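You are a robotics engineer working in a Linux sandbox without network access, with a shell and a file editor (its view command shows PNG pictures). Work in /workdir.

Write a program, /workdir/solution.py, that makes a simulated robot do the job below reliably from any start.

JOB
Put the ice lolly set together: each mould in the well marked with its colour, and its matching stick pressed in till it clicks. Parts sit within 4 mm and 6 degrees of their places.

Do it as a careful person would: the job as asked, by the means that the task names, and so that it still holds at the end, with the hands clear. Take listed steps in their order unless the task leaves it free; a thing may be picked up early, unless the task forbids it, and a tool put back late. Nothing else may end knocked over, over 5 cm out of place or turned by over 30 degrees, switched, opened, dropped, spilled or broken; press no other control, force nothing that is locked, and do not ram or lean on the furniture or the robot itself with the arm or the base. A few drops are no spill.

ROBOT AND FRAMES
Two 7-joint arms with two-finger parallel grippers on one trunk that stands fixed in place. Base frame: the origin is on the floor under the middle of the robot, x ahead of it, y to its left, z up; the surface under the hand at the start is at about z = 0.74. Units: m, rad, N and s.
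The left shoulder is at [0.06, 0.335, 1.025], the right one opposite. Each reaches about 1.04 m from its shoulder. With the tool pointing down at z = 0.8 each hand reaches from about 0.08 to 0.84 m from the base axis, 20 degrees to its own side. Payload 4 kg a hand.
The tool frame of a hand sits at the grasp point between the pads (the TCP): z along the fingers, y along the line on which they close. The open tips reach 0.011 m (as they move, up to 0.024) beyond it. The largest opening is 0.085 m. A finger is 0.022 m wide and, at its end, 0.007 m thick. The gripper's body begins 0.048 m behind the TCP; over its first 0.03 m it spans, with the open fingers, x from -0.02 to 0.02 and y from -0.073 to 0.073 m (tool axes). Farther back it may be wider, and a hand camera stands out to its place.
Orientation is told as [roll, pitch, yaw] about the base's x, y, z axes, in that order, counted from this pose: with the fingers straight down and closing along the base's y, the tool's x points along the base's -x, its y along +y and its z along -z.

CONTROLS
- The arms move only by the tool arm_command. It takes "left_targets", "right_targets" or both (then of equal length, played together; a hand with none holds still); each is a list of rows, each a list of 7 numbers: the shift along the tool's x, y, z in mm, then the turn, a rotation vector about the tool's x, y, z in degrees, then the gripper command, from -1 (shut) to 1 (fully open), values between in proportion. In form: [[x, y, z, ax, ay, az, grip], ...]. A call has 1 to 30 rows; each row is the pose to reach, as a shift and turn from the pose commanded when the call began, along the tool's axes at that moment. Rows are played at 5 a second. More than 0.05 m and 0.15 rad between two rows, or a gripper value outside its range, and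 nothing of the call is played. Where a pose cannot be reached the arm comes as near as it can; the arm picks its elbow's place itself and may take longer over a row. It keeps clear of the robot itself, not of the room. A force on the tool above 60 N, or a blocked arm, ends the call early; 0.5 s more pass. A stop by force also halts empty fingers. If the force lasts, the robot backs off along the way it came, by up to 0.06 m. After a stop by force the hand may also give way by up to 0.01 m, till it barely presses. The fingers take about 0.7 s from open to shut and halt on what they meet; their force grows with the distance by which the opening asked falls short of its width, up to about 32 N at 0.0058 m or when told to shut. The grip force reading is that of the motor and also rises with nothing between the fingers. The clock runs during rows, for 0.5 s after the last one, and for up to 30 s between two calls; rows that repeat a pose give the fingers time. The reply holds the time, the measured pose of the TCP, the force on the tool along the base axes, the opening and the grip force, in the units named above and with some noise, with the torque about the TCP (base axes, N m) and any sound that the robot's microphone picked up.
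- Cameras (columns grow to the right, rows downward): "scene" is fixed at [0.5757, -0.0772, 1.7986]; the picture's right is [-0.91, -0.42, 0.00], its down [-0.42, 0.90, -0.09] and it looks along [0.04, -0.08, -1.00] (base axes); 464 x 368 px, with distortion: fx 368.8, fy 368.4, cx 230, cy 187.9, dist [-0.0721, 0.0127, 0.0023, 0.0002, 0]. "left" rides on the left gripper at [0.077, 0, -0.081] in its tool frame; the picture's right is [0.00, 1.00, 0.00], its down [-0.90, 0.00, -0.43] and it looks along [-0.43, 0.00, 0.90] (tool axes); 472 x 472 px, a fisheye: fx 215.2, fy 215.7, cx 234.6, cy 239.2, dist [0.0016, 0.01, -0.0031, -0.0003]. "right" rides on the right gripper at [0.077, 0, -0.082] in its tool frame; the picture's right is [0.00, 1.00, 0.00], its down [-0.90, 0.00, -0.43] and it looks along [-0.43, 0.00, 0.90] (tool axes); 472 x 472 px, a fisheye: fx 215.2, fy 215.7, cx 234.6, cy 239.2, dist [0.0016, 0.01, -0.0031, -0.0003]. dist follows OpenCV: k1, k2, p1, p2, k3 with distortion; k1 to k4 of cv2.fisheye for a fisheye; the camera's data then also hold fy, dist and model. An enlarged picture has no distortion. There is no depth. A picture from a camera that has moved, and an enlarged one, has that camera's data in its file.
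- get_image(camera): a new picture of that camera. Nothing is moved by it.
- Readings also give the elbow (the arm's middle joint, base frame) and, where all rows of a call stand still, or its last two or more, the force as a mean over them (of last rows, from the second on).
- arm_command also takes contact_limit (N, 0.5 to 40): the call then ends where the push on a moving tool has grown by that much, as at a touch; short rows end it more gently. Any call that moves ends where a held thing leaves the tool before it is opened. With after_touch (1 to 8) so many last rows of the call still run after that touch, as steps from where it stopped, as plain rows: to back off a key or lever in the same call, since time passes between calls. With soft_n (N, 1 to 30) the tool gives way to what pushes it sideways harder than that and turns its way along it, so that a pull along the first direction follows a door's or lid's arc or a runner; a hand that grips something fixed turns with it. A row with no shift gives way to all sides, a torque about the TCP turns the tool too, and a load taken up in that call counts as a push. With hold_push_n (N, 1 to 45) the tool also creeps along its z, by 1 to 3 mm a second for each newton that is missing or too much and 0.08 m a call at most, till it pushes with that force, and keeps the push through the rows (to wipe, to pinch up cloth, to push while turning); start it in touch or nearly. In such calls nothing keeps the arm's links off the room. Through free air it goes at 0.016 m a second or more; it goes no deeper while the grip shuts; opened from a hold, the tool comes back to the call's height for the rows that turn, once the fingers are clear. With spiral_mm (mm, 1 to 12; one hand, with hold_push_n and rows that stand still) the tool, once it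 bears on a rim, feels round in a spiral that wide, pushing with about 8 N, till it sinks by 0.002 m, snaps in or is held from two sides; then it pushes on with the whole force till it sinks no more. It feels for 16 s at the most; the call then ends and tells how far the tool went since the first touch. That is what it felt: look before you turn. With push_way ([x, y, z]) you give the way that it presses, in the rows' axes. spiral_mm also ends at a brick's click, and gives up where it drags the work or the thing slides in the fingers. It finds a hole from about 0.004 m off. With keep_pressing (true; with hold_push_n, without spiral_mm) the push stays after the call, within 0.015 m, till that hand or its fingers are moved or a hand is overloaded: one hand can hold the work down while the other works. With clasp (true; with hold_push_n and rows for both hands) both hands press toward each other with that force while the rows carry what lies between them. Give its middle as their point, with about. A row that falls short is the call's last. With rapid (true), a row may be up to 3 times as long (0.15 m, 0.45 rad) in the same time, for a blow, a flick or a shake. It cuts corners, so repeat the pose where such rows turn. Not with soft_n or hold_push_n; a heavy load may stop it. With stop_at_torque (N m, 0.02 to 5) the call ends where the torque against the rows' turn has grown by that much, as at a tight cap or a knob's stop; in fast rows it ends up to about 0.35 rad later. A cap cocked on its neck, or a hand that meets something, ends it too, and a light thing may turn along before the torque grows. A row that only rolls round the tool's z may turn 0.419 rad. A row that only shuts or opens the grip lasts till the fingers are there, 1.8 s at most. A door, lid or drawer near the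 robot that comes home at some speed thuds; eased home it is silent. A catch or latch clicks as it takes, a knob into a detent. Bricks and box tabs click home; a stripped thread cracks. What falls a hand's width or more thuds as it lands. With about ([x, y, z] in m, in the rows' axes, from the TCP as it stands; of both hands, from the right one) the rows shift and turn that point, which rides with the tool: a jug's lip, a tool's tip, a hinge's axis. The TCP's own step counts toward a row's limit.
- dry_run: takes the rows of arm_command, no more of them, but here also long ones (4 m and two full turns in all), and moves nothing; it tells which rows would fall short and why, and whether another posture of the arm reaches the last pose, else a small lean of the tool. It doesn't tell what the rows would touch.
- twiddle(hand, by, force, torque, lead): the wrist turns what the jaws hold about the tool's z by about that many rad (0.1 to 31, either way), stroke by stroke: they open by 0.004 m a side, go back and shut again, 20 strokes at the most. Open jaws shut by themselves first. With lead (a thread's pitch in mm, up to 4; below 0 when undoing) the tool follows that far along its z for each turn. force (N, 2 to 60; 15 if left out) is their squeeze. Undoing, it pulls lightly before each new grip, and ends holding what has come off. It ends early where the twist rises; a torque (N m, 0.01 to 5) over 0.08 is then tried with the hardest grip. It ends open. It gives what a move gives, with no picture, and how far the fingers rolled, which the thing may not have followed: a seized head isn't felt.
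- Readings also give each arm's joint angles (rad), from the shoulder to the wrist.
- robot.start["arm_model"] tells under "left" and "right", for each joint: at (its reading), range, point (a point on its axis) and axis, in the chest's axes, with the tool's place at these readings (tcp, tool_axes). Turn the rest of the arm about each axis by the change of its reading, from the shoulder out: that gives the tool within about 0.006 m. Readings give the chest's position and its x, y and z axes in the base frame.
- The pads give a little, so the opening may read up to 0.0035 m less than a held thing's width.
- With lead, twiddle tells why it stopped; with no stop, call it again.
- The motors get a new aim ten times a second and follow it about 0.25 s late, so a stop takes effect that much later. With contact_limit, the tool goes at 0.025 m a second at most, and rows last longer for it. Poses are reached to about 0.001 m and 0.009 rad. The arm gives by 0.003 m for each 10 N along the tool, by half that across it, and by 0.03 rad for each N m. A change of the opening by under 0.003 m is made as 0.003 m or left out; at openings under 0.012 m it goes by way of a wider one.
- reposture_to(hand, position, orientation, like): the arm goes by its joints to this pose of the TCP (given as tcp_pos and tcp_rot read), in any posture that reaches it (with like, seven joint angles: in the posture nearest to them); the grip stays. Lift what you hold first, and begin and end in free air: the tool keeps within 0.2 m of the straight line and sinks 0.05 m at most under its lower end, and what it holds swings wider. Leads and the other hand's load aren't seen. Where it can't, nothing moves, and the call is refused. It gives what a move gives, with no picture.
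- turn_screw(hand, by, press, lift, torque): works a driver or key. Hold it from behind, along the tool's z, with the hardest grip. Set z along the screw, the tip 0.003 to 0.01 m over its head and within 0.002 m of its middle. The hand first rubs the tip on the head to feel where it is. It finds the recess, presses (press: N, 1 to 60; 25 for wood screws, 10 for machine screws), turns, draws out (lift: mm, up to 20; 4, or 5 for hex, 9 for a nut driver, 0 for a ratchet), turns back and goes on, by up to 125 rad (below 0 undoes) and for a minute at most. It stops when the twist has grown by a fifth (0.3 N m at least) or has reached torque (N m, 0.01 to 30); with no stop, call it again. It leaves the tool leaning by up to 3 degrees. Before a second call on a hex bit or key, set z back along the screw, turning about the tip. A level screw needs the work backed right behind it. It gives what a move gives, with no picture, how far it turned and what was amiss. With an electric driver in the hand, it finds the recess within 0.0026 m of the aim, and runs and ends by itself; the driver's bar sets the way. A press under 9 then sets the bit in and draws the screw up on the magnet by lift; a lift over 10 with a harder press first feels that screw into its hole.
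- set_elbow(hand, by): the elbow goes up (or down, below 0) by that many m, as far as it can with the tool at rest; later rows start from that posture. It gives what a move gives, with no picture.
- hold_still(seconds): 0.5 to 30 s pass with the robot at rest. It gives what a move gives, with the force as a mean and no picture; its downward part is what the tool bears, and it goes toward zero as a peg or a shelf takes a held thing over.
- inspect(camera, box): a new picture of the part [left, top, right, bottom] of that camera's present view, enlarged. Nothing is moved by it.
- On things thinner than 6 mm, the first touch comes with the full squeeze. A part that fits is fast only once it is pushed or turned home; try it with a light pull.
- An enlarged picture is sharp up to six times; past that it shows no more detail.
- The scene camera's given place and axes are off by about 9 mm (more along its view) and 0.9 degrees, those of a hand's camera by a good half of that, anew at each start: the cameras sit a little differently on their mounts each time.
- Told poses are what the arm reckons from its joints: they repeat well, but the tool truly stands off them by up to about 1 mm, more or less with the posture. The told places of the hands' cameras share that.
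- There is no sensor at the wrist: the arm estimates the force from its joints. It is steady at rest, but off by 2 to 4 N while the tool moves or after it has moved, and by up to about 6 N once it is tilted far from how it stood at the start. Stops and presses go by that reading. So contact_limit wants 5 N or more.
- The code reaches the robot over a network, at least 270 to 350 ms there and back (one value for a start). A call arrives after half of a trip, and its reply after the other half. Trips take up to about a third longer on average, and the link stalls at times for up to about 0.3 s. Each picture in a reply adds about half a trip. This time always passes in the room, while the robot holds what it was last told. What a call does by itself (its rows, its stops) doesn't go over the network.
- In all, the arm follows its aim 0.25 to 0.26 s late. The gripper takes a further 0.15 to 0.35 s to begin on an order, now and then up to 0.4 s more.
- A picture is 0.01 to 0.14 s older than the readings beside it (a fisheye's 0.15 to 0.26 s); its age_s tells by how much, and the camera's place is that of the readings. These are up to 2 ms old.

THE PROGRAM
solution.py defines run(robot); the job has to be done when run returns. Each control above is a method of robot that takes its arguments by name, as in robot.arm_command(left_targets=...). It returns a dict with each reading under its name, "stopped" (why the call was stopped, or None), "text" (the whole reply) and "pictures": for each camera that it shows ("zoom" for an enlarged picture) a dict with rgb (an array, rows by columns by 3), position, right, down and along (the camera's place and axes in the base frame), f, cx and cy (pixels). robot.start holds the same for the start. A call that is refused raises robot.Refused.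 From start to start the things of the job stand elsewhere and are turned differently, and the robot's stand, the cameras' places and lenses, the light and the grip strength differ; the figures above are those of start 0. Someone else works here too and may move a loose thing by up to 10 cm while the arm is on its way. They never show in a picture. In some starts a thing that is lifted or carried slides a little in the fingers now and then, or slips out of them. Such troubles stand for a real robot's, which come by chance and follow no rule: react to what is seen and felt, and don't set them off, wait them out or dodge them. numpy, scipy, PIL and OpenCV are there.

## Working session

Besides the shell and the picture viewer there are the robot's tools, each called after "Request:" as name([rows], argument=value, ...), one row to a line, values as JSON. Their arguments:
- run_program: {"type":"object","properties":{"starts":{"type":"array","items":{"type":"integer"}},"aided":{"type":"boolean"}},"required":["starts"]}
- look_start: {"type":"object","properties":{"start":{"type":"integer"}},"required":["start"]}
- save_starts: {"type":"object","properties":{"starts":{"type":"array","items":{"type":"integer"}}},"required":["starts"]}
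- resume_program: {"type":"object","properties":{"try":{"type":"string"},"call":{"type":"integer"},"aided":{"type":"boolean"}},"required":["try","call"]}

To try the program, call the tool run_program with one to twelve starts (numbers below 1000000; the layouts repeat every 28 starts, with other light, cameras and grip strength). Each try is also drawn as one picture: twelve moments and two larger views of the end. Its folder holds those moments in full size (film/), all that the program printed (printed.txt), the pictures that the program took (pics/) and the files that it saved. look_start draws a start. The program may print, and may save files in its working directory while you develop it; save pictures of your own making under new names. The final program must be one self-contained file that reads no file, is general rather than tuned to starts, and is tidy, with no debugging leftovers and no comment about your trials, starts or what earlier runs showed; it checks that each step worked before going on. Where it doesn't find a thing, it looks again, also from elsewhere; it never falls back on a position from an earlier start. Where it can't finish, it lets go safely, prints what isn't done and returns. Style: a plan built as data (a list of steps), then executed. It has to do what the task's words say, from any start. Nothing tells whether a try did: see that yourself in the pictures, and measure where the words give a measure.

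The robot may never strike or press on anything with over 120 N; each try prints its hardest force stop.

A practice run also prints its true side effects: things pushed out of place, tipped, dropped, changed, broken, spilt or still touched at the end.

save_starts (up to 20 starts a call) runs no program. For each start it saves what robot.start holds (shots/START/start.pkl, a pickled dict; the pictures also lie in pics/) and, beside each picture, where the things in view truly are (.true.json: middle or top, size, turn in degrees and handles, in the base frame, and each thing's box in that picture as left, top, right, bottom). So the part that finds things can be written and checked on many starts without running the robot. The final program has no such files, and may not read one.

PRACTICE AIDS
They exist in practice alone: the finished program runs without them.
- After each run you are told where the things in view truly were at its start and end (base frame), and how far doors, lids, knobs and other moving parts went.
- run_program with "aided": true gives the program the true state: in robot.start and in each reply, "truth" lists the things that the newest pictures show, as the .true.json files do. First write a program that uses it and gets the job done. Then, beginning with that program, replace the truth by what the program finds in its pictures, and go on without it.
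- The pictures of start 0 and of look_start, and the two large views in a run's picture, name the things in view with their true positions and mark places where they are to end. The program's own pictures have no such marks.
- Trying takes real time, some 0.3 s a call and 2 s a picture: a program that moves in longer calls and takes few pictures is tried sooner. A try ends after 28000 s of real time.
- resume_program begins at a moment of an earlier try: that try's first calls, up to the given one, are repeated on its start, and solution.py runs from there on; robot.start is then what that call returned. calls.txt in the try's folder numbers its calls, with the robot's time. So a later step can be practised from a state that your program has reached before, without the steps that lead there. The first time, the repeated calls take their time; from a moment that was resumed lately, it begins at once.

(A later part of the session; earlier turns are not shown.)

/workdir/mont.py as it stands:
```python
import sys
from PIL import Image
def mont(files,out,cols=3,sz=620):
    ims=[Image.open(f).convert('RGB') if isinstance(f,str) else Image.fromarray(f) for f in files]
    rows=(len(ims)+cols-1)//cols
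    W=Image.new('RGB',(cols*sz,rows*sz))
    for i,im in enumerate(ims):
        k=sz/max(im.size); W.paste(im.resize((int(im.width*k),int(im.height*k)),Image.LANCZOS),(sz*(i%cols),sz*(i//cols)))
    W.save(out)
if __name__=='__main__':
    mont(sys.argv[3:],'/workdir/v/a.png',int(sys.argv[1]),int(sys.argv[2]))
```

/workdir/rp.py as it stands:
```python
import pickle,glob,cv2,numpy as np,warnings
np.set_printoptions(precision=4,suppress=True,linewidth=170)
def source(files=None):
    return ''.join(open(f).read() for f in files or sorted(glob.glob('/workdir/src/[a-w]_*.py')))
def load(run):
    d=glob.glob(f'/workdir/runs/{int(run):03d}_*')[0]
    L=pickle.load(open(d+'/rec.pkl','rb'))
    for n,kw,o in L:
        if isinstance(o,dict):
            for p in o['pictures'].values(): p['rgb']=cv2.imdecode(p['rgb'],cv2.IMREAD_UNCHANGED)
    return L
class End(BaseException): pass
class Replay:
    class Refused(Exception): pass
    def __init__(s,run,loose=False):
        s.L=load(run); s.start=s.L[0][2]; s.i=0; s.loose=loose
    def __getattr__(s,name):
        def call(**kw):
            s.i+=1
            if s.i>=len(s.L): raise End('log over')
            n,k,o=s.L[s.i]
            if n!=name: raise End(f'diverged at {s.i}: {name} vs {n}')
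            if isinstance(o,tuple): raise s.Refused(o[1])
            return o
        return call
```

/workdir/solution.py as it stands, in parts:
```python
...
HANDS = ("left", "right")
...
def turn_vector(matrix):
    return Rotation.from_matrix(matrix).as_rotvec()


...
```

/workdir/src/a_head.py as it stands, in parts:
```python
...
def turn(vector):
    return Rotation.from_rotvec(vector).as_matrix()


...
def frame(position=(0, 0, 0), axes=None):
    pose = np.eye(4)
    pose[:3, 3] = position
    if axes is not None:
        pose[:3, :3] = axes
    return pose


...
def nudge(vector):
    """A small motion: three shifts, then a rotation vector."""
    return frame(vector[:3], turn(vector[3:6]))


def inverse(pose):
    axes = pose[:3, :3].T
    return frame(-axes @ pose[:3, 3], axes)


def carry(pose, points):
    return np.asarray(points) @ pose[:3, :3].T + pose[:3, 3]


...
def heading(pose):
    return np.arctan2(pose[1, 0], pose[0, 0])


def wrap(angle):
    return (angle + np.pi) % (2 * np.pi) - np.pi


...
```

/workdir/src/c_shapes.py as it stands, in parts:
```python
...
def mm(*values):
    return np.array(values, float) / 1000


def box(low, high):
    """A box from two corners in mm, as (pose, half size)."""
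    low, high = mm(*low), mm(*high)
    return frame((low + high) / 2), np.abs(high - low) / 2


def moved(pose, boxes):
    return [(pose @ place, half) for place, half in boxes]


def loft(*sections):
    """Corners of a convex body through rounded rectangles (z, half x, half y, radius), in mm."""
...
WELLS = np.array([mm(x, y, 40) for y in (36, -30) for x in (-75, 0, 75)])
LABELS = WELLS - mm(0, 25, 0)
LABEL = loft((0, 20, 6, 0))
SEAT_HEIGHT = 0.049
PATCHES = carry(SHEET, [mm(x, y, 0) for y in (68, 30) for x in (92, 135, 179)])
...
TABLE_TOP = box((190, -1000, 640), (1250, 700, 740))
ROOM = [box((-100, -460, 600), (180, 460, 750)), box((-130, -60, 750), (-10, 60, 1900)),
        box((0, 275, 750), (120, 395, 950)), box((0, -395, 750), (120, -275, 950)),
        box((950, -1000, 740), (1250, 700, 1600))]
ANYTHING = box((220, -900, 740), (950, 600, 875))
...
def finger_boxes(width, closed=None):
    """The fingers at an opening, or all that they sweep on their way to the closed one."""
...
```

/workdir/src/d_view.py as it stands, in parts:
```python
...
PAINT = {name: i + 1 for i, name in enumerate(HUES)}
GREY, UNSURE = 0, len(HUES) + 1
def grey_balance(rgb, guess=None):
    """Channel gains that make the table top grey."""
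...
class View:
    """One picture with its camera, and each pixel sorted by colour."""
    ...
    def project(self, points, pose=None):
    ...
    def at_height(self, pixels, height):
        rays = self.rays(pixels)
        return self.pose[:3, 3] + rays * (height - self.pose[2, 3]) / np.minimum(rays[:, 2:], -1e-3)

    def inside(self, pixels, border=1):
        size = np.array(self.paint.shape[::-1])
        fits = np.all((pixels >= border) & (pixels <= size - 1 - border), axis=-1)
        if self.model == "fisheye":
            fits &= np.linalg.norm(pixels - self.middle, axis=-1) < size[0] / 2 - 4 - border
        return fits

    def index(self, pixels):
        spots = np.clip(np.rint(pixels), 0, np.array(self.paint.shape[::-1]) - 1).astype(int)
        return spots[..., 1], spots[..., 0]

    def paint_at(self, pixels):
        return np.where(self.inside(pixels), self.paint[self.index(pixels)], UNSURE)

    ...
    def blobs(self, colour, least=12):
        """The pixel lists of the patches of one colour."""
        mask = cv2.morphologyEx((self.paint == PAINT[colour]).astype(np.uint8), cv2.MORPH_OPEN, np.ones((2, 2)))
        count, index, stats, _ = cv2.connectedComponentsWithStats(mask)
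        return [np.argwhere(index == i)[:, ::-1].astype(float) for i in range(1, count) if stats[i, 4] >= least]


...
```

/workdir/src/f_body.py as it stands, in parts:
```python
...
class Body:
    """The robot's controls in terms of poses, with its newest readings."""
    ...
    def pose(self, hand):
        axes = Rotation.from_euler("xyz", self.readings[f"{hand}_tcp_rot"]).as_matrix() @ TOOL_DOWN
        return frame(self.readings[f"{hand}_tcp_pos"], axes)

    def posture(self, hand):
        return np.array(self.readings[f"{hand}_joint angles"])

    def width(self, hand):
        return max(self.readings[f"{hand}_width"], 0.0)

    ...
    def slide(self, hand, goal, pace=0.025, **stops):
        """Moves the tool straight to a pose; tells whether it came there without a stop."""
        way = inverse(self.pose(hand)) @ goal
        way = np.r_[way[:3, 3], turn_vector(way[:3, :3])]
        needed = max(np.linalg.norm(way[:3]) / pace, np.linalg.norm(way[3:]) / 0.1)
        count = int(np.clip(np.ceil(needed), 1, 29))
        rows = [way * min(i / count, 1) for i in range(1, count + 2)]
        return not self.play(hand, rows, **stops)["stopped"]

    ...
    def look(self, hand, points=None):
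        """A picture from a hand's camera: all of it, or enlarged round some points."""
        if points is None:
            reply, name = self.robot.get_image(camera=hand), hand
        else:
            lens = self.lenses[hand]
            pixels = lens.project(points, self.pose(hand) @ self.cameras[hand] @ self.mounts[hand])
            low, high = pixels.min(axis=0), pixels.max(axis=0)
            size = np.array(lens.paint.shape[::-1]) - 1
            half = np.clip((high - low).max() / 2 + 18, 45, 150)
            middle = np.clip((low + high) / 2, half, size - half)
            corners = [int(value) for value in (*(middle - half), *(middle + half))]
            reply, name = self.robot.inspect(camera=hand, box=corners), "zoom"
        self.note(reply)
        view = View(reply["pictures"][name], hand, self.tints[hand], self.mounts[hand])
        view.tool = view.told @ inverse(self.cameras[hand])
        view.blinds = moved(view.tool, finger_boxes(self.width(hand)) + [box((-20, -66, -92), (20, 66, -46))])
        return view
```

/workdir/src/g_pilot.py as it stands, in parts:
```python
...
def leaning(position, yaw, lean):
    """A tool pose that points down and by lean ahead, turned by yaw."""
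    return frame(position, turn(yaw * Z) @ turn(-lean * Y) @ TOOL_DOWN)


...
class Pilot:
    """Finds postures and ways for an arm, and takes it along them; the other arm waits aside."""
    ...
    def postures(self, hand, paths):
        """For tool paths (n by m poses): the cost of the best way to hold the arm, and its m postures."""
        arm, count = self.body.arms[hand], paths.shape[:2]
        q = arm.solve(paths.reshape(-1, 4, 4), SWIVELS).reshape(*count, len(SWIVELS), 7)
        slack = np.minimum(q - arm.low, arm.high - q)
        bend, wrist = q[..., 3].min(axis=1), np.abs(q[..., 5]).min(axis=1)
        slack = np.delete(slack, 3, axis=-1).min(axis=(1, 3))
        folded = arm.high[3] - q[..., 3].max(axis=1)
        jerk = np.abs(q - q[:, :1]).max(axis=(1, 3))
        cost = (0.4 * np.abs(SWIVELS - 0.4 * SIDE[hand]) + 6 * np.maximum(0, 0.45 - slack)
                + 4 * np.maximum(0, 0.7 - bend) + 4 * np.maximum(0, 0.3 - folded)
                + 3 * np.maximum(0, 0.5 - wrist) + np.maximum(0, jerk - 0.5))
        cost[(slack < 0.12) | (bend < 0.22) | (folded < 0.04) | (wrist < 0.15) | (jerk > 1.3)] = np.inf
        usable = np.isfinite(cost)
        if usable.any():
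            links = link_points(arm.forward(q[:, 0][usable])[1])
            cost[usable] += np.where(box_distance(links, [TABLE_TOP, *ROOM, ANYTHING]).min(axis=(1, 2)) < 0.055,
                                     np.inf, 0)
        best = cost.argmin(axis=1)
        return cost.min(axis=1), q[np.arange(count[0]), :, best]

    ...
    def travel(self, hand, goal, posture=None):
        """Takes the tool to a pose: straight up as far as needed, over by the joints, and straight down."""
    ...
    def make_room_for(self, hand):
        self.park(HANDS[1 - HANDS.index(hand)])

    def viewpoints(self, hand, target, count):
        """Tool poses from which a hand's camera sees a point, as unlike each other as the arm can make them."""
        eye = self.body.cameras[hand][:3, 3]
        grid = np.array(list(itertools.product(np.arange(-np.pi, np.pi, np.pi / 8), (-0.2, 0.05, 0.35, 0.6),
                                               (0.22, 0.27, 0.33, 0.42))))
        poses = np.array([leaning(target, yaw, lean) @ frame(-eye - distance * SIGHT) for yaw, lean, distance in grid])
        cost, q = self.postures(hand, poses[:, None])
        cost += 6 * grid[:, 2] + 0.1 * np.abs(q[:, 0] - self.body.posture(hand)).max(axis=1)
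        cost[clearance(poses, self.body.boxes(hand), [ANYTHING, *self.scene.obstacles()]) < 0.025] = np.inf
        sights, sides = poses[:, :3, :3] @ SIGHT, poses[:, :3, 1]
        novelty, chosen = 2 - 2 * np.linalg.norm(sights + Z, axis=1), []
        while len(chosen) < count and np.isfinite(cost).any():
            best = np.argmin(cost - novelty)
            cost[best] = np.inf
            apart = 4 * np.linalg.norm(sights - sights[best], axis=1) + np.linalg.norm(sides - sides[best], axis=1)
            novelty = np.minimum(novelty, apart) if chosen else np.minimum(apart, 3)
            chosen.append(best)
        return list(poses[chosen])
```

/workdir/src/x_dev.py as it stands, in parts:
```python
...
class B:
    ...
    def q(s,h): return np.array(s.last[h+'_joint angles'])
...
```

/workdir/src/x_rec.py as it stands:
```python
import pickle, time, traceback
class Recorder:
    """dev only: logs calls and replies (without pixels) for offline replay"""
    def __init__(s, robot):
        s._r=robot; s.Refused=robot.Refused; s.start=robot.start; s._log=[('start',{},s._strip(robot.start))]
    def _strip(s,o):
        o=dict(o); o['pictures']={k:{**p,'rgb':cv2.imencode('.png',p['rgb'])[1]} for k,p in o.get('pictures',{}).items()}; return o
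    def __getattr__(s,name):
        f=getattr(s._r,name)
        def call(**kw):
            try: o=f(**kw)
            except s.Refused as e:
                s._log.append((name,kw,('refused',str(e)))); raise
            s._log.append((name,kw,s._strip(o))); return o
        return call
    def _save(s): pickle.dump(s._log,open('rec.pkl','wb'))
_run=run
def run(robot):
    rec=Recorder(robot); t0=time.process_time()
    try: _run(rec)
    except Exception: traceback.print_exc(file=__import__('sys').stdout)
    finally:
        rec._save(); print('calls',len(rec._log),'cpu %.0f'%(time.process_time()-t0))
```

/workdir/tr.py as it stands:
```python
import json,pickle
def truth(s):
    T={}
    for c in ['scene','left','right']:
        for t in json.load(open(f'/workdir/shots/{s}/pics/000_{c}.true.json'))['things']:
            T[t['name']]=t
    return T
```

```bash
cd /workdir && python3 - <<'E'
p='/workdir/src/f_body.py'
s=open(p).read()
s=s.replace('''        count = int(np.clip(np.ceil(needed), 1, 29))
        rows = [way * min(i / count, 1) for i in range(1, count + 2)]
''','''        count = int(np.clip(np.ceil(needed), 1, 28))
        rows = [way * min(i / count, 1) for i in range(1, count + 3)]
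''')
s=s.replace('''        view.tool = view.told @ inverse(self.cameras[hand])
        view.blinds = moved(view.tool, finger_boxes(self.width(hand)) + [box((-20, -66, -92), (20, 66, -46))])
''','''        view.blinds = moved(self.pose(hand), finger_boxes(self.width(hand)) + [box((-20, -66, -92), (20, 66, -46))])
''')
open(p,'w').write(s)
p='/workdir/src/g_pilot.py'
s=open(p).read()
s=s.replace('''+ 3 * np.maximum(0, 0.5 - wrist) + np.maximum(0, jerk - 0.5))''','''+ 3 * np.maximum(0, 0.5 - wrist) + np.maximum(0, jerk - 0.5)
                + 0.1 * np.abs(q[:, 0] - self.body.posture(hand)).max(axis=-1))''')
s=s.replace('''        cost, q = self.postures(hand, poses[:, None])
        cost += 6 * grid[:, 2] + 0.1 * np.abs(q[:, 0] - self.body.posture(hand)).max(axis=1)
''','''        cost = self.postures(hand, poses[:, None])[0] + 6 * grid[:, 2]
''')
open(p,'w').write(s)
E
cat > src/e_pattern.py <<'E'
# ---------------------------------------------------------------- finding the stand and the leaflet

PLATE = np.array([mm(x, y, 40) for x in (-109, -37.5, 37.5, 109) for y in (-55, -30, 3, 36, 59)]
                 + [mm(x, 59, 40) for x in (-75, 0, 75)])
PART_PAINTS = [PAINT[colour] for colour in COLOURS]


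def pattern_poses(view, sites):
    """Level poses that lay two neighbouring sites on two colour patches of the view."""
    centres = [blob.mean(axis=0) for colour in COLOURS for blob in view.blobs(colour, 6)]
    poses = []
    for one, other in itertools.combinations(sites, 2) if centres else ():
        step = other - one
        if np.linalg.norm(step) > 0.105:
            continue
        first, second = view.at_height(centres, TABLE + one[2]), view.at_height(centres, TABLE + other[2])
        steps = second - first[:, None]
        for a, b in np.argwhere(np.abs(np.linalg.norm(steps, axis=2) / np.linalg.norm(step) - 1) < 0.09):
            axes = turn((np.arctan2(steps[a, b, 1], steps[a, b, 0]) - np.arctan2(step[1], step[0])) * Z)
            poses.append(frame((first[a] + second[b] - axes @ (one + other)) / 2, axes))
    return np.reshape(poses, (-1, 4, 4))


def pixels_of(view, poses, points):
    """Where points (any shape by 3) that ride on each of the poses appear in the view."""
    placed = np.reshape(points, (-1, 3)) @ poses[:, :3, :3].transpose(0, 2, 1) + poses[:, None, :3, 3]
    return view.project(placed).reshape(len(poses), *np.shape(points)[:-1], 2)


def find_stand(views, known=None):
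    """The stand's pose and the colour at each well, or None. Unless they are known, all six have to show."""
    best, found = 0, None
    for view in views:
        poses = pattern_poses(view, LABELS)
        paints = view.paint_at(pixels_of(view, poses, LABELS[:, None] + np.outer([-0.012, 0, 0.012], X)))
        paints = np.where((paints == paints[..., :1]).all(axis=2), paints[..., 0], UNSURE)
        if known is None:
            labels = sum((paints == paint).any(axis=1) for paint in PART_PAINTS)
        else:
            labels = (paints == [PAINT[colour] for colour in known]).sum(axis=1)
        plate = pixels_of(view, poses, PLATE)
        white = np.where(view.paint_at(plate) == GREY, view.value[view.index(plate)], 0)
        wells = view.value[view.index(pixels_of(view, poses, WELLS))]
        for i in np.flatnonzero(labels >= (6 if known is None else 3)):
            brightest = np.percentile(white[i], 80) + 1
            score = labels[i] + 4 * np.mean(white[i] > 0.88 * brightest) - np.mean(wells[i] > 0.92 * brightest)
            if score > best and np.mean(white[i] > 0.88 * brightest) > (0.8 if known is None else 0.4):
                best = score
                found = poses[i], known or [COLOURS[PART_PAINTS.index(paint)] for paint in paints[i]]
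    return found


def find_leaflet(views, colours):
    """The leaflet's pose, from its picture of the six wells, or None."""
    poses = np.concatenate([pattern_poses(view, PATCHES) for view in views])
    poses = poses[poses[:, 0, 1] > 0.8]
    spots = PATCHES[:, None] + np.outer([-0.011, 0, 0.011], X)
    wanted = np.array([PAINT[colour] for colour in colours])[:, None]
    shares = np.array([(view.paint_at(pixels_of(view, poses, spots)) == wanted).mean(axis=(1, 2)) for view in views])
    if len(poses) == 0 or shares.max() < 0.7:
        return None
    return poses[np.argmax((shares ** 2).sum(axis=0))]


def label_centres(view, stand, colours, reach):
    """The labels that a view shows whole: their places on the stand, and their middle pixels."""
    sites, centres = [], []
    for site, colour in zip(LABELS, colours):
        corners = view.project(carry(stand, LABEL + site))
        area = cv2.contourArea(cv2.convexHull(corners.astype(np.float32)))
        for blob in view.blobs(colour) if area > 60 and view.inside(corners).all() else ():
            centre = blob.mean(axis=0)
            near = np.linalg.norm(view.at_height(centre, carry(stand, site)[2]) - carry(stand, site)) < reach
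            box_area = np.prod(np.add(cv2.minAreaRect(blob.astype(np.float32))[1], 0.5))
            if near and 0.85 < len(blob) / area < 1.6 and len(blob) > 0.8 * box_area:
                sites.append(site)
                centres.append(centre)
    return np.reshape(sites, (-1, 3)), np.reshape(centres, (-1, 2))


def find_mount(views, stand, colours):
    """How a camera sits on its hand, from its views of the stand's labels. Also gives the stand's pose.

    Returns None if the views don't agree."""
    sightings = [(view, *label_centres(view, stand, colours, 0.03)) for view in views]
    sightings = [sighting for sighting in sightings if len(sighting[1]) >= 3]
    if len(sightings) < 3:
        return None
    spread = np.r_[[0.008] * 3, [0.015] * 3, 0.03, 0.03, 0.001, 0.001, 0.001, 0.1,
                   ([0.0003] * 3 + [0.0006] * 3) * len(sightings)]

    def misses(x):
        sways = x[12:].reshape(-1, 6)
        return np.concatenate([(view.project(carry(stand @ nudge(x[6:12]), sites),
                                             view.told @ nudge(sway) @ nudge(x[:6])) - centres).ravel()
                               for (view, sites, centres), sway in zip(sightings, sways)])

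    result = least_squares(lambda x: np.r_[np.sign(m := misses(x * spread) / 0.3) * np.sqrt(4 * np.log1p(m * m / 4)), x],
                           np.zeros(len(spread)), max_nfev=60).x * spread
    if np.median(np.abs(misses(result))) > 0.6:
        return None
    return nudge(result[:6]), stand @ nudge(result[6:12])


E
cat > t3.py <<'E'
from rp import *
exec(source())
from tr import truth
import time
for i in range(28):
    st=pickle.load(open(f'shots/{i}/start.pkl','rb')); t=truth(i)['lolly stand']; out=[]
    for c,p in st['pictures'].items():
        v=View(p,c,grey_balance(p['rgb'])); f=find_stand([v])
        out.append(c[0]+(' -' if f is None else ' %.0f,%.0f,%.0f %s'%(*(1000*(f[0][:2,3]-t['centre'][:2])),np.degrees(wrap(heading(f[0])-np.radians(t['yaw']))),''.join(x[0] for x in f[1]))))
    print(i,' | '.join(out))
E
python3 t3.py
```

```text
0 s - | r 2,-6,0 gbproy | l -
1 s - | r 12,0,-1 gbproy | l -
2 s - | r - | l -
3 s - | r - | l -
4 s - | r - | l -
5 s - | r - | l -
6 s - | r - | l -
7 s - | r 5,-1,1 gbproy | l -6,13,0 gbproy
8 s - | r 5,-0,-1 gbproy | l -0,-4,-0 gbproy
9 s - | r - | l -
10 s - | r -5,-4,-0 gbproy | l 7,-6,1 gbproy
11 s -8,-7,-2 gbproy | r 2,-0,-1 gbproy | l 7,-0,-0 gbproy
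12 s - | r 6,7,-0 gbproy | l -
13 s - | r 2,-2,-0 gbproy | l 1,-8,-1 gbproy
14 s - | r - | l -
15 s - | r - | l -
16 s -10,1,0 gbproy | r 5,5,-1 gbproy | l -
17 s -5,21,-0 gbproy | r 2,3,1 gbproy | l -
18 s - | r - | l -
19 s -13,-4,-0 gbproy | r 3,-6,0 gbproy | l 4,-8,-1 gbproy
20 s -9,27,0 gbproy | r - | l 1,0,0 gbproy
21 s -6,-15,1 gbproy | r - | l -
22 s - | r - | l -
23 s 5,2,-0 gbproy | r -2,1,0 gbproy | l -6,-6,-0 gbproy
24 s - | r - | l -
25 s - | r 5,-2,0 gbproy | l -
26 s - | r - | l -
27 s - | r - | l -
```

```bash
cd /workdir && cat > exp.py <<'E'
class Sc:
    def obstacles(s,without=None): return [TABLE_TOP,*ROOM,ANYTHING]
def run(robot):
    body=Body(robot); pilot=Pilot(body,Sc()); views=[]
    for h in HANDS:
        pilot.make_room_for(h)
        ys={'left':(0.32,0.02),'right':(-0.58,-0.26)}[h]
        for x,y,l in ((0.42,ys[0],0.05),(0.68,ys[0],0.3),(0.68,ys[1],0.3),(0.42,ys[1],0.05)):
            pilot.travel(h,leaning((x,y,1.0),0,l)); views.append(body.look(h))
    stand,cols=find_stand(views)
    for h in HANDS[::-1]:
        pilot.make_room_for(h); zs=[]
        for p in pilot.viewpoints(h,carry(stand,LABELS.mean(0)),4):
            pilot.travel(h,p); zs.append(body.look(h,carry(stand,PLATE)))
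        f=find_mount(zs+[v for v in views if v.camera==h],stand,cols)
        print(h,None if f is None else np.round(np.r_[f[0][:3,3],turn_vector(f[0][:3,:3]),f[1][:3,3]]*1000,1).tolist())
    print('t',body.readings['t'])
E
cat > build.sh <<'E'
#!/bin/bash
# build.sh          -> final solution ;  build.sh dev [extra files] -> with recorder
cd /workdir
if [ "$1" = dev ]; then shift; cat src/[a-w]_*.py "$@" src/x_rec.py > solution.py; else cat src/[a-w]_*.py > solution.py; fi
python3 -m py_compile solution.py && wc -l solution.py
E
chmod +x build.sh; ./build.sh dev exp.py
```

```text
931 solution.py
```

Request:
run_program(starts=[0,15], aided=true)

```text
start 0: the program ran to its end; ended at 166 s after 54 calls; force stops 0; side effects: none; picture: runs/010_start0/film.png
truly, at the start (base frame, m): lolly stand middle [0.467, -0.156, 0.76], turned 154.0 degrees; red lolly mould middle [0.377, 0.015, 0.782], turned 57.0 degrees; orange lolly mould middle [0.784, -0.23, 0.782], turned 145.0 degrees; yellow lolly mould middle [0.684, -0.009, 0.782], turned 162.0 degrees; green lolly mould middle [0.517, 0.14, 0.782], turned -79.0 degrees; blue lolly mould middle [0.597, 0.041, 0.782], turned 44.0 degrees; purple lolly mould middle [0.713, -0.201, 0.782], turned -49.0 degrees; red lolly stick middle [0.777, -0.39, 0.76], turned 77.0 degrees; orange lolly stick middle [0.784, 0.192, 0.76], turned -88.0 degrees; yellow lolly stick middle [0.822, 0.02, 0.76], turned 164.0 degrees; green lolly stick middle [0.516, -0.467, 0.76], turned 170.0 degrees; blue lolly stick middle [0.62, -0.358, 0.76], turned 45.0 degrees; purple lolly stick middle [0.63, 0.175, 0.76], turned -173.0 degrees; stick holder middle [0.66, 0.3, 0.772], turned -90.0 degrees
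truly, at the end (base frame, m): lolly stand middle [0.467, -0.156, 0.76], turned 154.0 degrees; red lolly mould middle [0.377, 0.015, 0.782], turned 57.0 degrees; orange lolly mould middle [0.784, -0.23, 0.782], turned 145.0 degrees; yellow lolly mould middle [0.684, -0.009, 0.782], turned 162.0 degrees; green lolly mould middle [0.517, 0.14, 0.782], turned -79.0 degrees; blue lolly mould middle [0.597, 0.041, 0.782], turned 44.0 degrees; purple lolly mould middle [0.713, -0.201, 0.782], turned -49.0 degrees; red lolly stick middle [0.777, -0.39, 0.76], turned 77.0 degrees; orange lolly stick middle [0.784, 0.192, 0.76], turned -88.0 degrees; yellow lolly stick middle [0.822, 0.02, 0.76], turned 164.0 degrees; green lolly stick middle [0.516, -0.467, 0.76], turned 170.0 degrees; blue lolly stick middle [0.62, -0.358, 0.76], turned 45.0 degrees; purple lolly stick middle [0.63, 0.175, 0.76], turned -173.0 degrees; stick holder middle [0.66, 0.3, 0.772], turned -90.0 degrees
right [4.5, 0.4, 13.0, 10.9, 8.2, -1.1, 468.1, -155.5, 739.0]
left [-2.0, -4.1, 3.3, -0.6, -15.2, -12.3, 468.4, -155.5, 740.0]
t 165.2
calls 55 cpu 2

start 15: the program ran to its end; ended at 200 s after 55 calls; force stops 0; side effects: none; picture: runs/010_start15/film.png
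truly, at the start (base frame, m): lolly stand middle [0.773, -0.038, 0.76], turned 82.0 degrees; red lolly mould middle [0.582, -0.214, 0.782], turned -116.0 degrees; orange lolly mould middle [0.637, -0.112, 0.782], turned -157.0 degrees; yellow lolly mould middle [0.664, -0.204, 0.782], turned 21.0 degrees; green lolly mould middle [0.613, -0.015, 0.782], turned -65.0 degrees; blue lolly mould middle [0.643, -0.328, 0.782], turned 144.0 degrees; purple lolly mould middle [0.731, -0.511, 0.782], turned 62.0 degrees; red lolly stick middle [0.769, -0.327, 0.76], turned -124.0 degrees; orange lolly stick middle [0.396, 0.098, 0.76], turned -178.0 degrees; yellow lolly stick middle [0.492, 0.025, 0.76], turned -46.0 degrees; green lolly stick middle [0.524, -0.783, 0.76], turned 106.0 degrees; blue lolly stick middle [0.597, -0.432, 0.76], turned 95.0 degrees; purple lolly stick middle [0.54, 0.283, 0.76], turned 143.0 degrees; stick holder middle [0.648, 0.228, 0.772], turned -93.0 degrees
truly, at the end (base frame, m): lolly stand middle [0.773, -0.038, 0.76], turned 82.0 degrees; red lolly mould middle [0.582, -0.214, 0.782], turned -116.0 degrees; orange lolly mould middle [0.637, -0.112, 0.782], turned -157.0 degrees; yellow lolly mould middle [0.664, -0.204, 0.782], turned 21.0 degrees; green lolly mould middle [0.613, -0.015, 0.782], turned -65.0 degrees; blue lolly mould middle [0.643, -0.328, 0.782], turned 144.0 degrees; purple lolly mould middle [0.731, -0.511, 0.782], turned 62.0 degrees; red lolly stick middle [0.769, -0.327, 0.76], turned -124.0 degrees; orange lolly stick middle [0.396, 0.098, 0.76], turned -178.0 degrees; yellow lolly stick middle [0.492, 0.025, 0.76], turned -46.0 degrees; green lolly stick middle [0.524, -0.783, 0.76], turned 106.0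 degrees; blue lolly stick middle [0.597, -0.432, 0.76], turned 95.0 degrees; purple lolly stick middle [0.54, 0.283, 0.76], turned 143.0 degrees; stick holder middle [0.648, 0.228, 0.772], turned -93.0 degrees; stick holder middle [0.564, -0.718, 0.772], turned -91.0 degrees
right [-3.5, 2.2, 5.8, 14.4, -4.3, 0.0, 773.7, -38.1, 740.3]
left [1.8, 1.2, 0.8, 4.6, -0.1, 13.3, 774.6, -36.7, 740.0]
t 199.8
calls 56 cpu 2
```

```bash
cd /workdir && python3 - <<'E'
p='/workdir/src/e_pattern.py'
s=open(p).read()
s=s[:s.index('def label_centres')]
s+='''def quad_middles(corners):
    """The centres of area of four-sided figures (n by 4 by 2), and their areas."""
    following = np.roll(corners, -1, axis=1)
    cross = corners[..., 0] * following[..., 1] - corners[..., 1] * following[..., 0]
    total = cross.sum(axis=1)
    return np.sum((corners + following) * cross[..., None], axis=1) / (3 * total[:, None]), np.abs(total) / 2


def whole_labels(view, stand, colours):
    """The labels that a view shows whole: their corners on the stand, and their middle pixels."""
    labels, middles = [], []
    for site, colour in zip(LABELS, colours):
        corners, place = view.project(carry(stand, LABEL + site)), carry(stand, site)
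        area = quad_middles(corners[None])[1][0]
        for blob in view.blobs(colour) if area > 60 and view.inside(corners).all() else ():
            near = np.linalg.norm(view.at_height(blob.mean(axis=0), place[2]) - place) < 0.03
            filled = len(blob) / cv2.contourArea(cv2.convexHull(blob.astype(np.float32)) + 0.0 * area).__add__(1)
            if near and 0.9 < len(blob) / area < 1.6 and filled > 0.97:
                labels.append(LABEL + site)
                middles.append(blob.mean(axis=0))
    return np.array(labels), np.array(middles)


def find_mount(views, stand, colours):
    """How a camera sits on its hand, from its views of the stand's labels, and the stand's pose with it.

    Returns None if the views are too few or don't agree."""
    sightings = [(view, *whole_labels(view, stand, colours)) for view in views]
    sightings = [sighting for sighting in sightings if len(sighting[1]) >= 3]
    if len(sightings) < 3:
        return None
    spread = np.r_[[0.008] * 3, [0.015] * 3, 0.03, 0.03, 0.001, 0.001, 0.001, 0.1,
                   ([0.0002] * 3 + [0.0005] * 3) * len(sightings)]

    def misses(x):
        placed, result = stand @ nudge(x[6:12]), []
        for (view, labels, middles), sway in zip(sightings, x[12:].reshape(-1, 6)):
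            corners = view.project(carry(placed, labels), view.told @ nudge(sway) @ nudge(x[:6]))
            result.append((quad_middles(corners)[0] - middles).ravel())
        return np.concatenate(result)

    x = np.zeros(len(spread))
    weights = np.ones_like(misses(x))
    for _ in range(4):
        x = least_squares(lambda x: np.r_[weights * misses(x * spread), x], x).x
        weights = 1 / np.hypot(0.2, 0.7 * misses(x * spread))
    x *= spread
    return (nudge(x[:6]), stand @ nudge(x[6:12])) if np.median(np.abs(misses(x))) < 0.6 else None


'''
s=s.replace("filled = len(blob) / cv2.contourArea(cv2.convexHull(blob.astype(np.float32)) + 0.0 * area).__add__(1)\n            if near and 0.9 < len(blob) / area < 1.6 and filled > 0.97:","convex = len(blob) > 0.97 * cv2.contourArea(cv2.convexHull(blob.astype(np.float32)))\n            if near and convex and 0.9 < len(blob) / area < 1.6:")
open(p,'w').write(s)
p='/workdir/src/c_shapes.py'
s=open(p).read()
s=s.replace("LABEL = loft((0, 20, 6, 0))","LABEL = np.array([mm(-20, -6, 0), mm(20, -6, 0), mm(20, 6, 0), mm(-20, 6, 0)])")
open(p,'w').write(s)
E
sed -i 's/def load(run):/def load(run,start=None):/; s/runs\/{int(run):03d}_\*/runs\/{int(run):03d}_start{"*" if start is None else start}/; s/def __init__(s,run,loose=False):/def __init__(s,run,start=None,loose=False):/; s/s.L=load(run);/s.L=load(run,start);/' rp.py
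sed -i "s#glob.glob(f'/workdir/runs/{int(run):03d}_start{\"\*\" if start is None else start}')#glob.glob('/workdir/runs/%03d_start%s'%(int(run),'*' if start is None else start))#" rp.py; grep -n glob.glob rp.py
cat > t4.py <<'E'
from rp import *
exec(source())
import time
def views_of(run,start):
    L=load(run,start)
    class R: start=L[0][2]
    b=Body(R); out=[]
    for n,kw,o in L[1:]:
        if not isinstance(o,dict): continue
        b.readings.update(o)
        if n in('get_image','inspect'):
            h=kw['camera']; v=View(list(o['pictures'].values())[0],h,b.tints[h]); v.zoom=n=='inspect'
            v.blinds=moved(b.pose(h), finger_boxes(b.width(h)) + [box((-20, -66, -92), (20, 66, -46))]); out.append(v)
    return b,out
if __name__=='__main__':
  for st in (0,15):
    b,V=views_of(10,st)
    stand,cols=find_stand([v for v in V if not v.zoom])
    for h in HANDS:
      for sel in (0,1):
        vs=[v for v in V if v.camera==h and (v.zoom or sel)]; t0=time.time()
        f=find_mount(vs,stand,cols)
        print(h,[len(whole_labels(v,stand,cols)[0]) for v in vs],np.round(np.r_[f[0][:3,3],turn_vector(f[0][:3,:3]),f[1][:3,3]]*1000,1).tolist(),'%.1f'%(time.time()-t0))
    from mont import mont
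    mont([np.clip(v.rgb,0,255).astype(np.uint8) for v in V],f'v/a.png',4,400)
E
python3 t4.py
```

```text
4:    return ''.join(open(f).read() for f in files or sorted(glob.glob('/workdir/src/[a-w]_*.py')))
6:    d=glob.glob('/workdir/runs/%03d_start%s'%(int(run),'*' if start is None else start))[0]
left [5, 4, 5, 4] [-2.2, -4.4, 2.9, -1.3, -13.2, -15.8, 468.6, -155.6, 740.0] 0.4
left [0, 0, 1, 3, 5, 4, 5, 4] [-2.0, -4.3, 3.0, -0.2, -14.8, -12.2, 468.5, -155.6, 739.9] 0.6
right [6, 6, 6, 6] [4.9, -0.9, 11.2, 6.1, 8.1, -1.5, 468.4, -155.5, 740.0] 0.3
right [0, 0, 2, 5, 6, 6, 6, 6] [5.5, -0.9, 11.2, 6.0, 4.5, 1.8, 468.3, -155.5, 740.0] 0.6
left [4, 4, 4, 4] [-0.1, 0.4, -0.7, 4.3, 5.7, 10.0, 773.4, -37.3, 740.0] 0.4
left [0, 1, 4, 0, 4, 4, 4, 4] [0.9, 0.3, -0.6, 4.3, 1.7, 12.4, 773.4, -37.1, 739.8] 0.6
right [6, 6, 6, 5] [-3.1, 0.7, 4.4, 11.6, -1.4, -3.4, 772.6, -36.9, 740.3] 0.5
right [0, 0, 4, 0, 6, 6, 6, 5] [-2.2, 0.8, 4.4, 11.5, -5.6, -0.1, 772.6, -36.8, 740.4] 0.8
```

View /workdir/v/a.png

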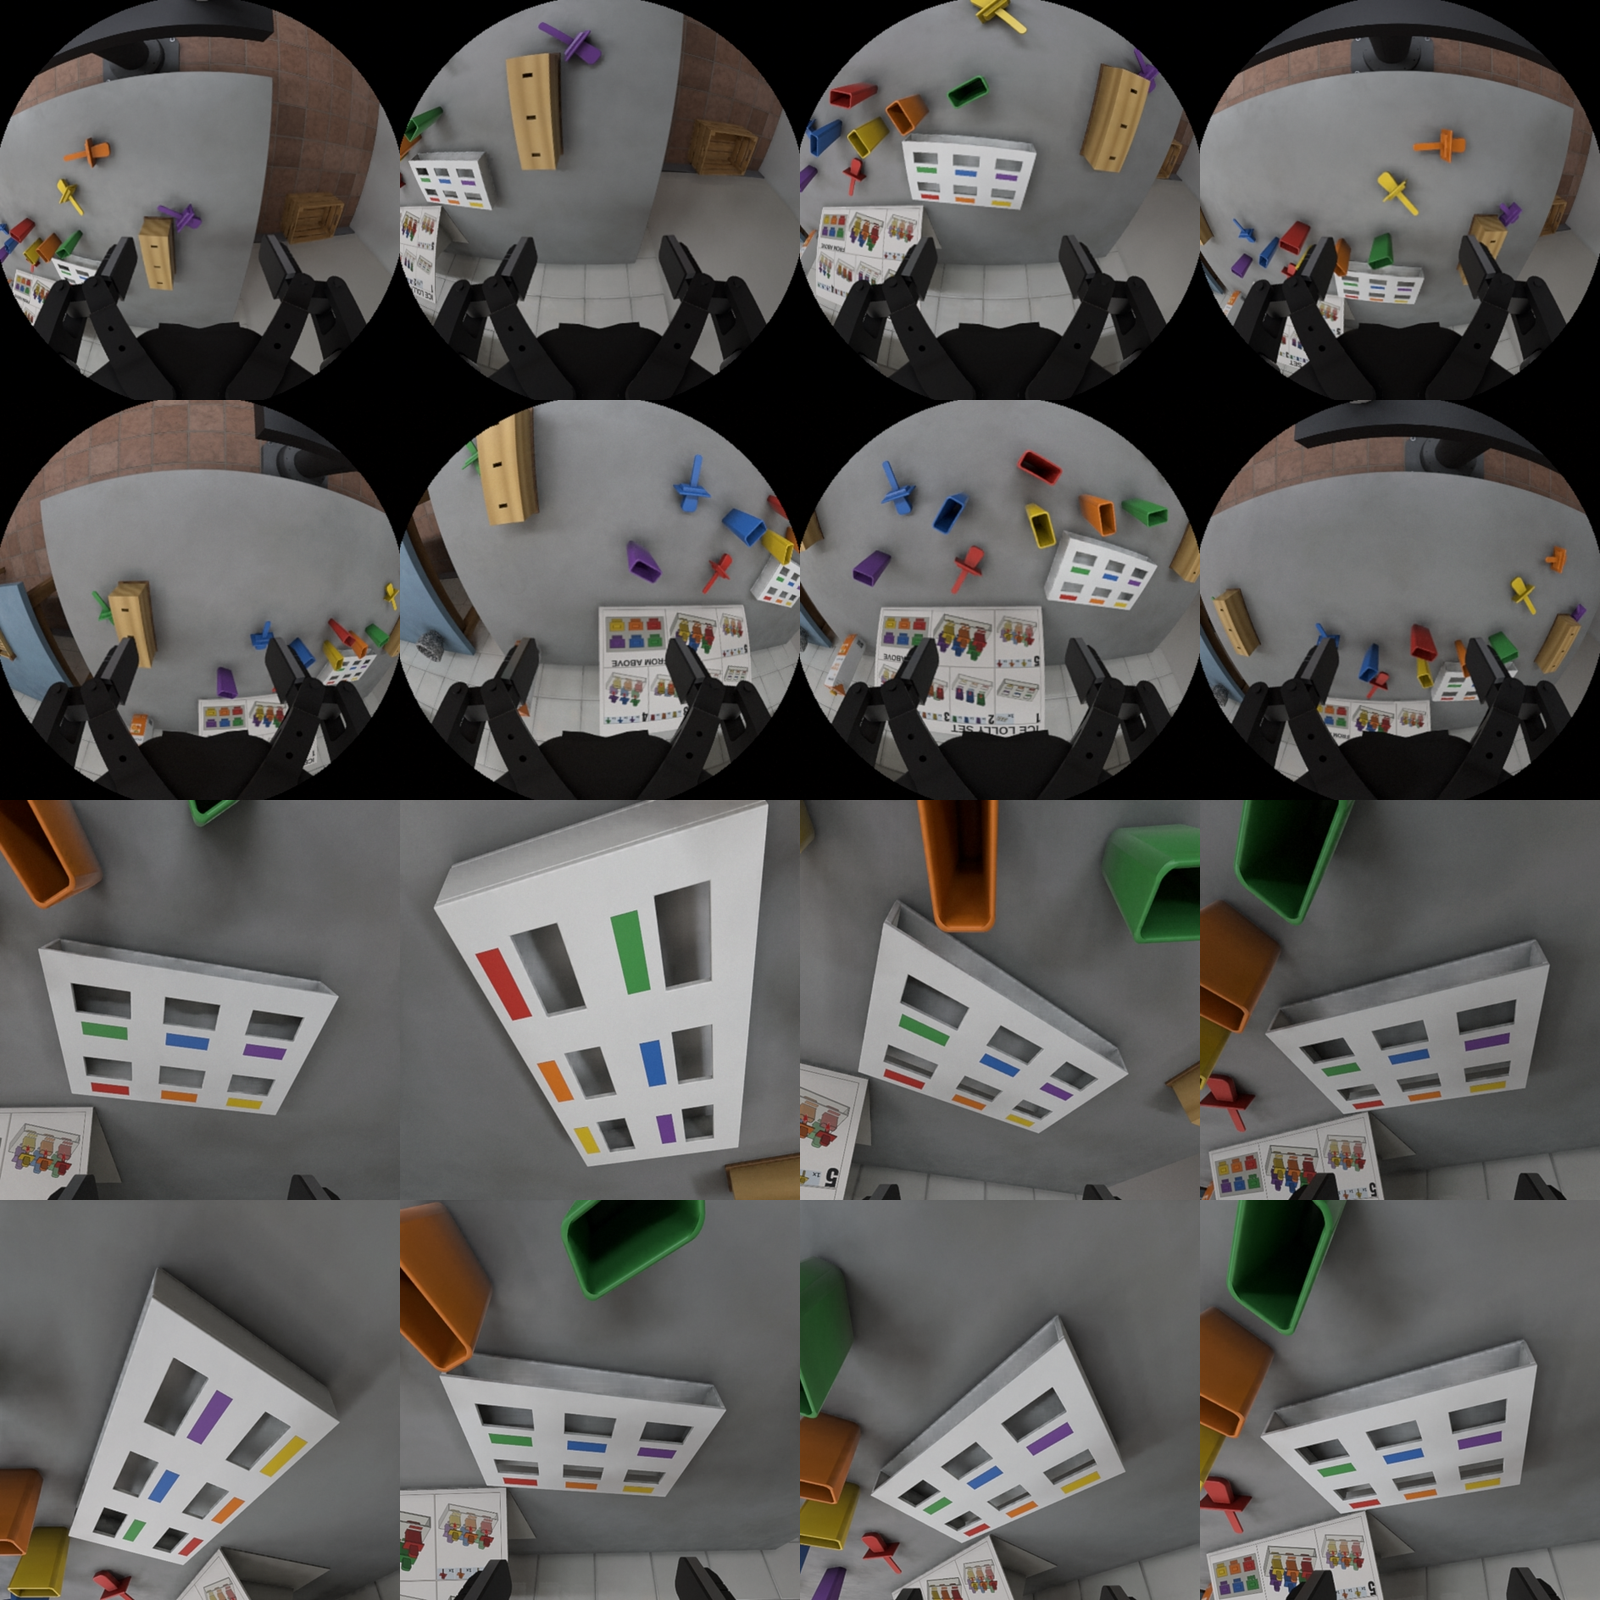

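```bash
cd /workdir && python3 - <<'E'
p='/workdir/src/d_view.py'
s=open(p).read()
s=s.replace('''        mask = cv2.morphologyEx((self.paint == PAINT[colour]).astype(np.uint8), cv2.MORPH_OPEN, np.ones((2, 2)))
''','''        mask = cv2.medianBlur((self.paint == PAINT[colour]).astype(np.uint8), 3)
''')
open(p,'w').write(s)
E
python3 t4.py; cat > t5.py <<'E'
from t4 import *
b,V=views_of(10,15)
stand,cols=find_stand([v for v in V if not v.zoom]); print(b.tints)
for v in V[8:]:
    f=find_stand([v])
    if f is None: print('none'); f=(stand,)
    hsv=cv2.cvtColor(v.rgb,cv2.COLOR_RGB2HSV); i=v.index(v.project(carry(f[0],LABELS))); print(v.camera,hsv[i][:,0].round(1),hsv[i][:,1].round(2), grey_balance(np.clip(v.rgb,0,255)))
    for site,c in zip(LABELS,cols):
        corners=v.project(carry(stand,LABEL+site)); area=quad_middles(corners[None])[1][0]
        print('   ',c,[(round(len(bl)/area,2),round(len(bl)/(1+cv2.contourArea(cv2.convexHull(bl.astype(np.float32)))),2)) for bl in v.blobs(c) if np.linalg.norm(bl.mean(0)-corners.mean(0))<30],end='')
    print()
E
python3 t5.py
```

```text
left [5, 4, 5, 4] [-1.8, -4.3, 2.9, -3.8, -11.9, -14.4, 468.5, -155.8, 739.9] 0.5
left [0, 0, 1, 2, 5, 4, 5, 4] [-1.8, -4.3, 2.9, -3.8, -11.9, -14.4, 468.5, -155.8, 739.9] 0.5
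right [6, 6, 6, 6] [5.4, -0.6, 10.9, 3.9, 8.3, 0.7, 468.4, -155.5, 740.1] 0.4
right [0, 0, 2, 5, 6, 6, 6, 6] [5.6, -0.6, 10.8, 3.3, 7.0, 3.4, 468.3, -155.5, 740.2] 0.8
left [5, 5, 5, 6] [0.2, 0.6, -0.7, 1.1, 7.0, 11.4, 773.4, -37.5, 740.0] 0.4
left [0, 0, 4, 0, 5, 5, 5, 6] [-0.4, 0.7, -0.8, 0.8, 9.7, 9.6, 773.4, -37.6, 740.2] 0.7
right [6, 5, 6, 6] [-2.9, 0.7, 4.0, 8.5, 0.9, -2.4, 772.4, -36.9, 740.3] 0.5
right [0, 0, 4, 0, 6, 5, 6, 6] [-2.5, 0.7, 3.8, 7.8, -1.3, 1.1, 772.4, -36.8, 740.5] 0.9
{'scene': array([0.9916, 1.0121, 0.9955], dtype=float32), 'right': array([0.9851, 1.0081, 1.0061], dtype=float32), 'left': array([1.0119, 1.0059, 0.9817], dtype=float32)}
right [123.  218.1 274.    3.2  26.4  49.7] [0.45 0.62 0.49 0.73 0.83 0.81] [0.9999 0.9999 0.9999]
    green [(np.float64(0.96), 1.03)]    blue [(np.float64(1.07), 1.02)]    purple [(np.float64(0.97), 1.03)]    red [(np.float64(1.08), 1.05)]    orange [(np.float64(1.16), 1.05)]    yellow [(np.float64(1.16), 1.04)]
right [123.9 216.2 273.9   4.   27.   49.6] [0.5  0.7  0.53 0.72 0.82 0.79] [1.0001 1.0001 1.0002]
    green []    blue [(np.float64(0.98), 1.02)]    purple [(np.float64(0.89), 1.03)]    red []    orange [(np.float64(1.03), 1.01)]    yellow [(np.float64(1.05), 1.04)]
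right [123.3 215.9 273.6   3.9  26.1  48.8] [0.49 0.69 0.52 0.73 0.8  0.77] [1.0001 1.0001 1.0001]
    green [(np.float64(0.97), 1.02)]    blue [(np.float64(1.06), 1.03)]    purple [(np.float64(0.92), 1.05)]    red [(np.float64(1.09), 1.03)]    orange [(np.float64(1.16), 1.04)]    yellow [(np.float64(1.12), 1.06)]
right [122.9 217.2 273.4   2.4  25.5  48.5] [0.48 0.66 0.52 0.71 0.81 0.79] [1.0001 1.0001 1.0001]
    green [(np.float64(0.95), 1.05)]    blue [(np.float64(1.13), 1.03)]    purple [(np.float64(1.01), 1.03)]    red [(np.float64(1.11), 1.05)]    orange [(np.float64(1.23), 1.04)]    yellow [(np.float64(1.22), 1.05)]
left [123.2 218.  274.2   2.5  25.8  49.4] [0.43 0.59 0.44 0.63 0.76 0.79] [1.0002 1.0002 1.0002]
    green [(np.float64(0.86), 1.04)]    blue [(np.float64(1.06), 1.03)]    purple [(np.float64(1.02), 1.01)]    red [(np.float64(1.02), 1.1)]    orange [(np.float64(1.16), 1.05)]    yellow [(np.float64(1.15), 1.04)]
none
left [125.6 221.2 278.5   3.4  21.7  45.9] [0.17 0.16 0.1  0.41 0.33 0.46] [1.0003 1.0002 1.0002]
    green [(np.float64(0.93), 1.03)]    blue [(np.float64(1.06), 1.03)]    purple [(np.float64(0.89), 1.06)]    red [(np.float64(1.07), 1.08)]    orange [(np.float64(1.18), 1.05)]    yellow [(np.float64(1.17), 1.08)]
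left [122.5 217.3 272.2   3.   26.5  49.2] [0.44 0.61 0.48 0.68 0.79 0.8 ] [1.0002 1.0002 1.0002]
    green [(np.float64(0.86), 1.05)]    blue [(np.float64(1.08), 1.03)]    purple [(np.float64(1.0), 1.02)]    red [(np.float64(1.06), 1.06)]    orange [(np.float64(1.18), 1.05)]    yellow [(np.float64(1.17), 1.04)]
none
left [130.  224.  276.5 359.3  19.2  43.7] [0.1  0.11 0.03 0.21 0.13 0.18] [1.0002 1.0001 1.0001]
    green [(np.float64(0.94), 1.04)]    blue [(np.float64(1.08), 1.03)]    purple [(np.float64(0.95), 1.03)]    red [(np.float64(1.07), 1.07)]    orange [(np.float64(1.17), 1.05)]    yellow [(np.float64(1.17), 1.05)]
```

```bash
cd /workdir && sed -i 's/0.9 < len(blob) \/ area < 1.6/0.78 < len(blob) \/ area < 1.45/' src/e_pattern.py && cat > t6.py <<'E'
from t4 import *
from mont import mont
PAL=np.array([[128,128,128],[255,0,0],[255,140,0],[120,80,30],[255,255,0],[0,200,0],[0,80,255],[170,0,255],[0,0,0]],np.uint8)
if __name__=='__main__':
  ims=[]
  for st,ids in ((15,(1,2,5)),(0,(1,4,6))):
    b,V=views_of(10,st)
    for i in ids: ims+=[np.clip(V[i].rgb,0,255).astype(np.uint8),PAL[V[i].paint]]
  mont(ims,'v/a.png',4,472)
E
python3 t6.py
```

```text
(no output)
```

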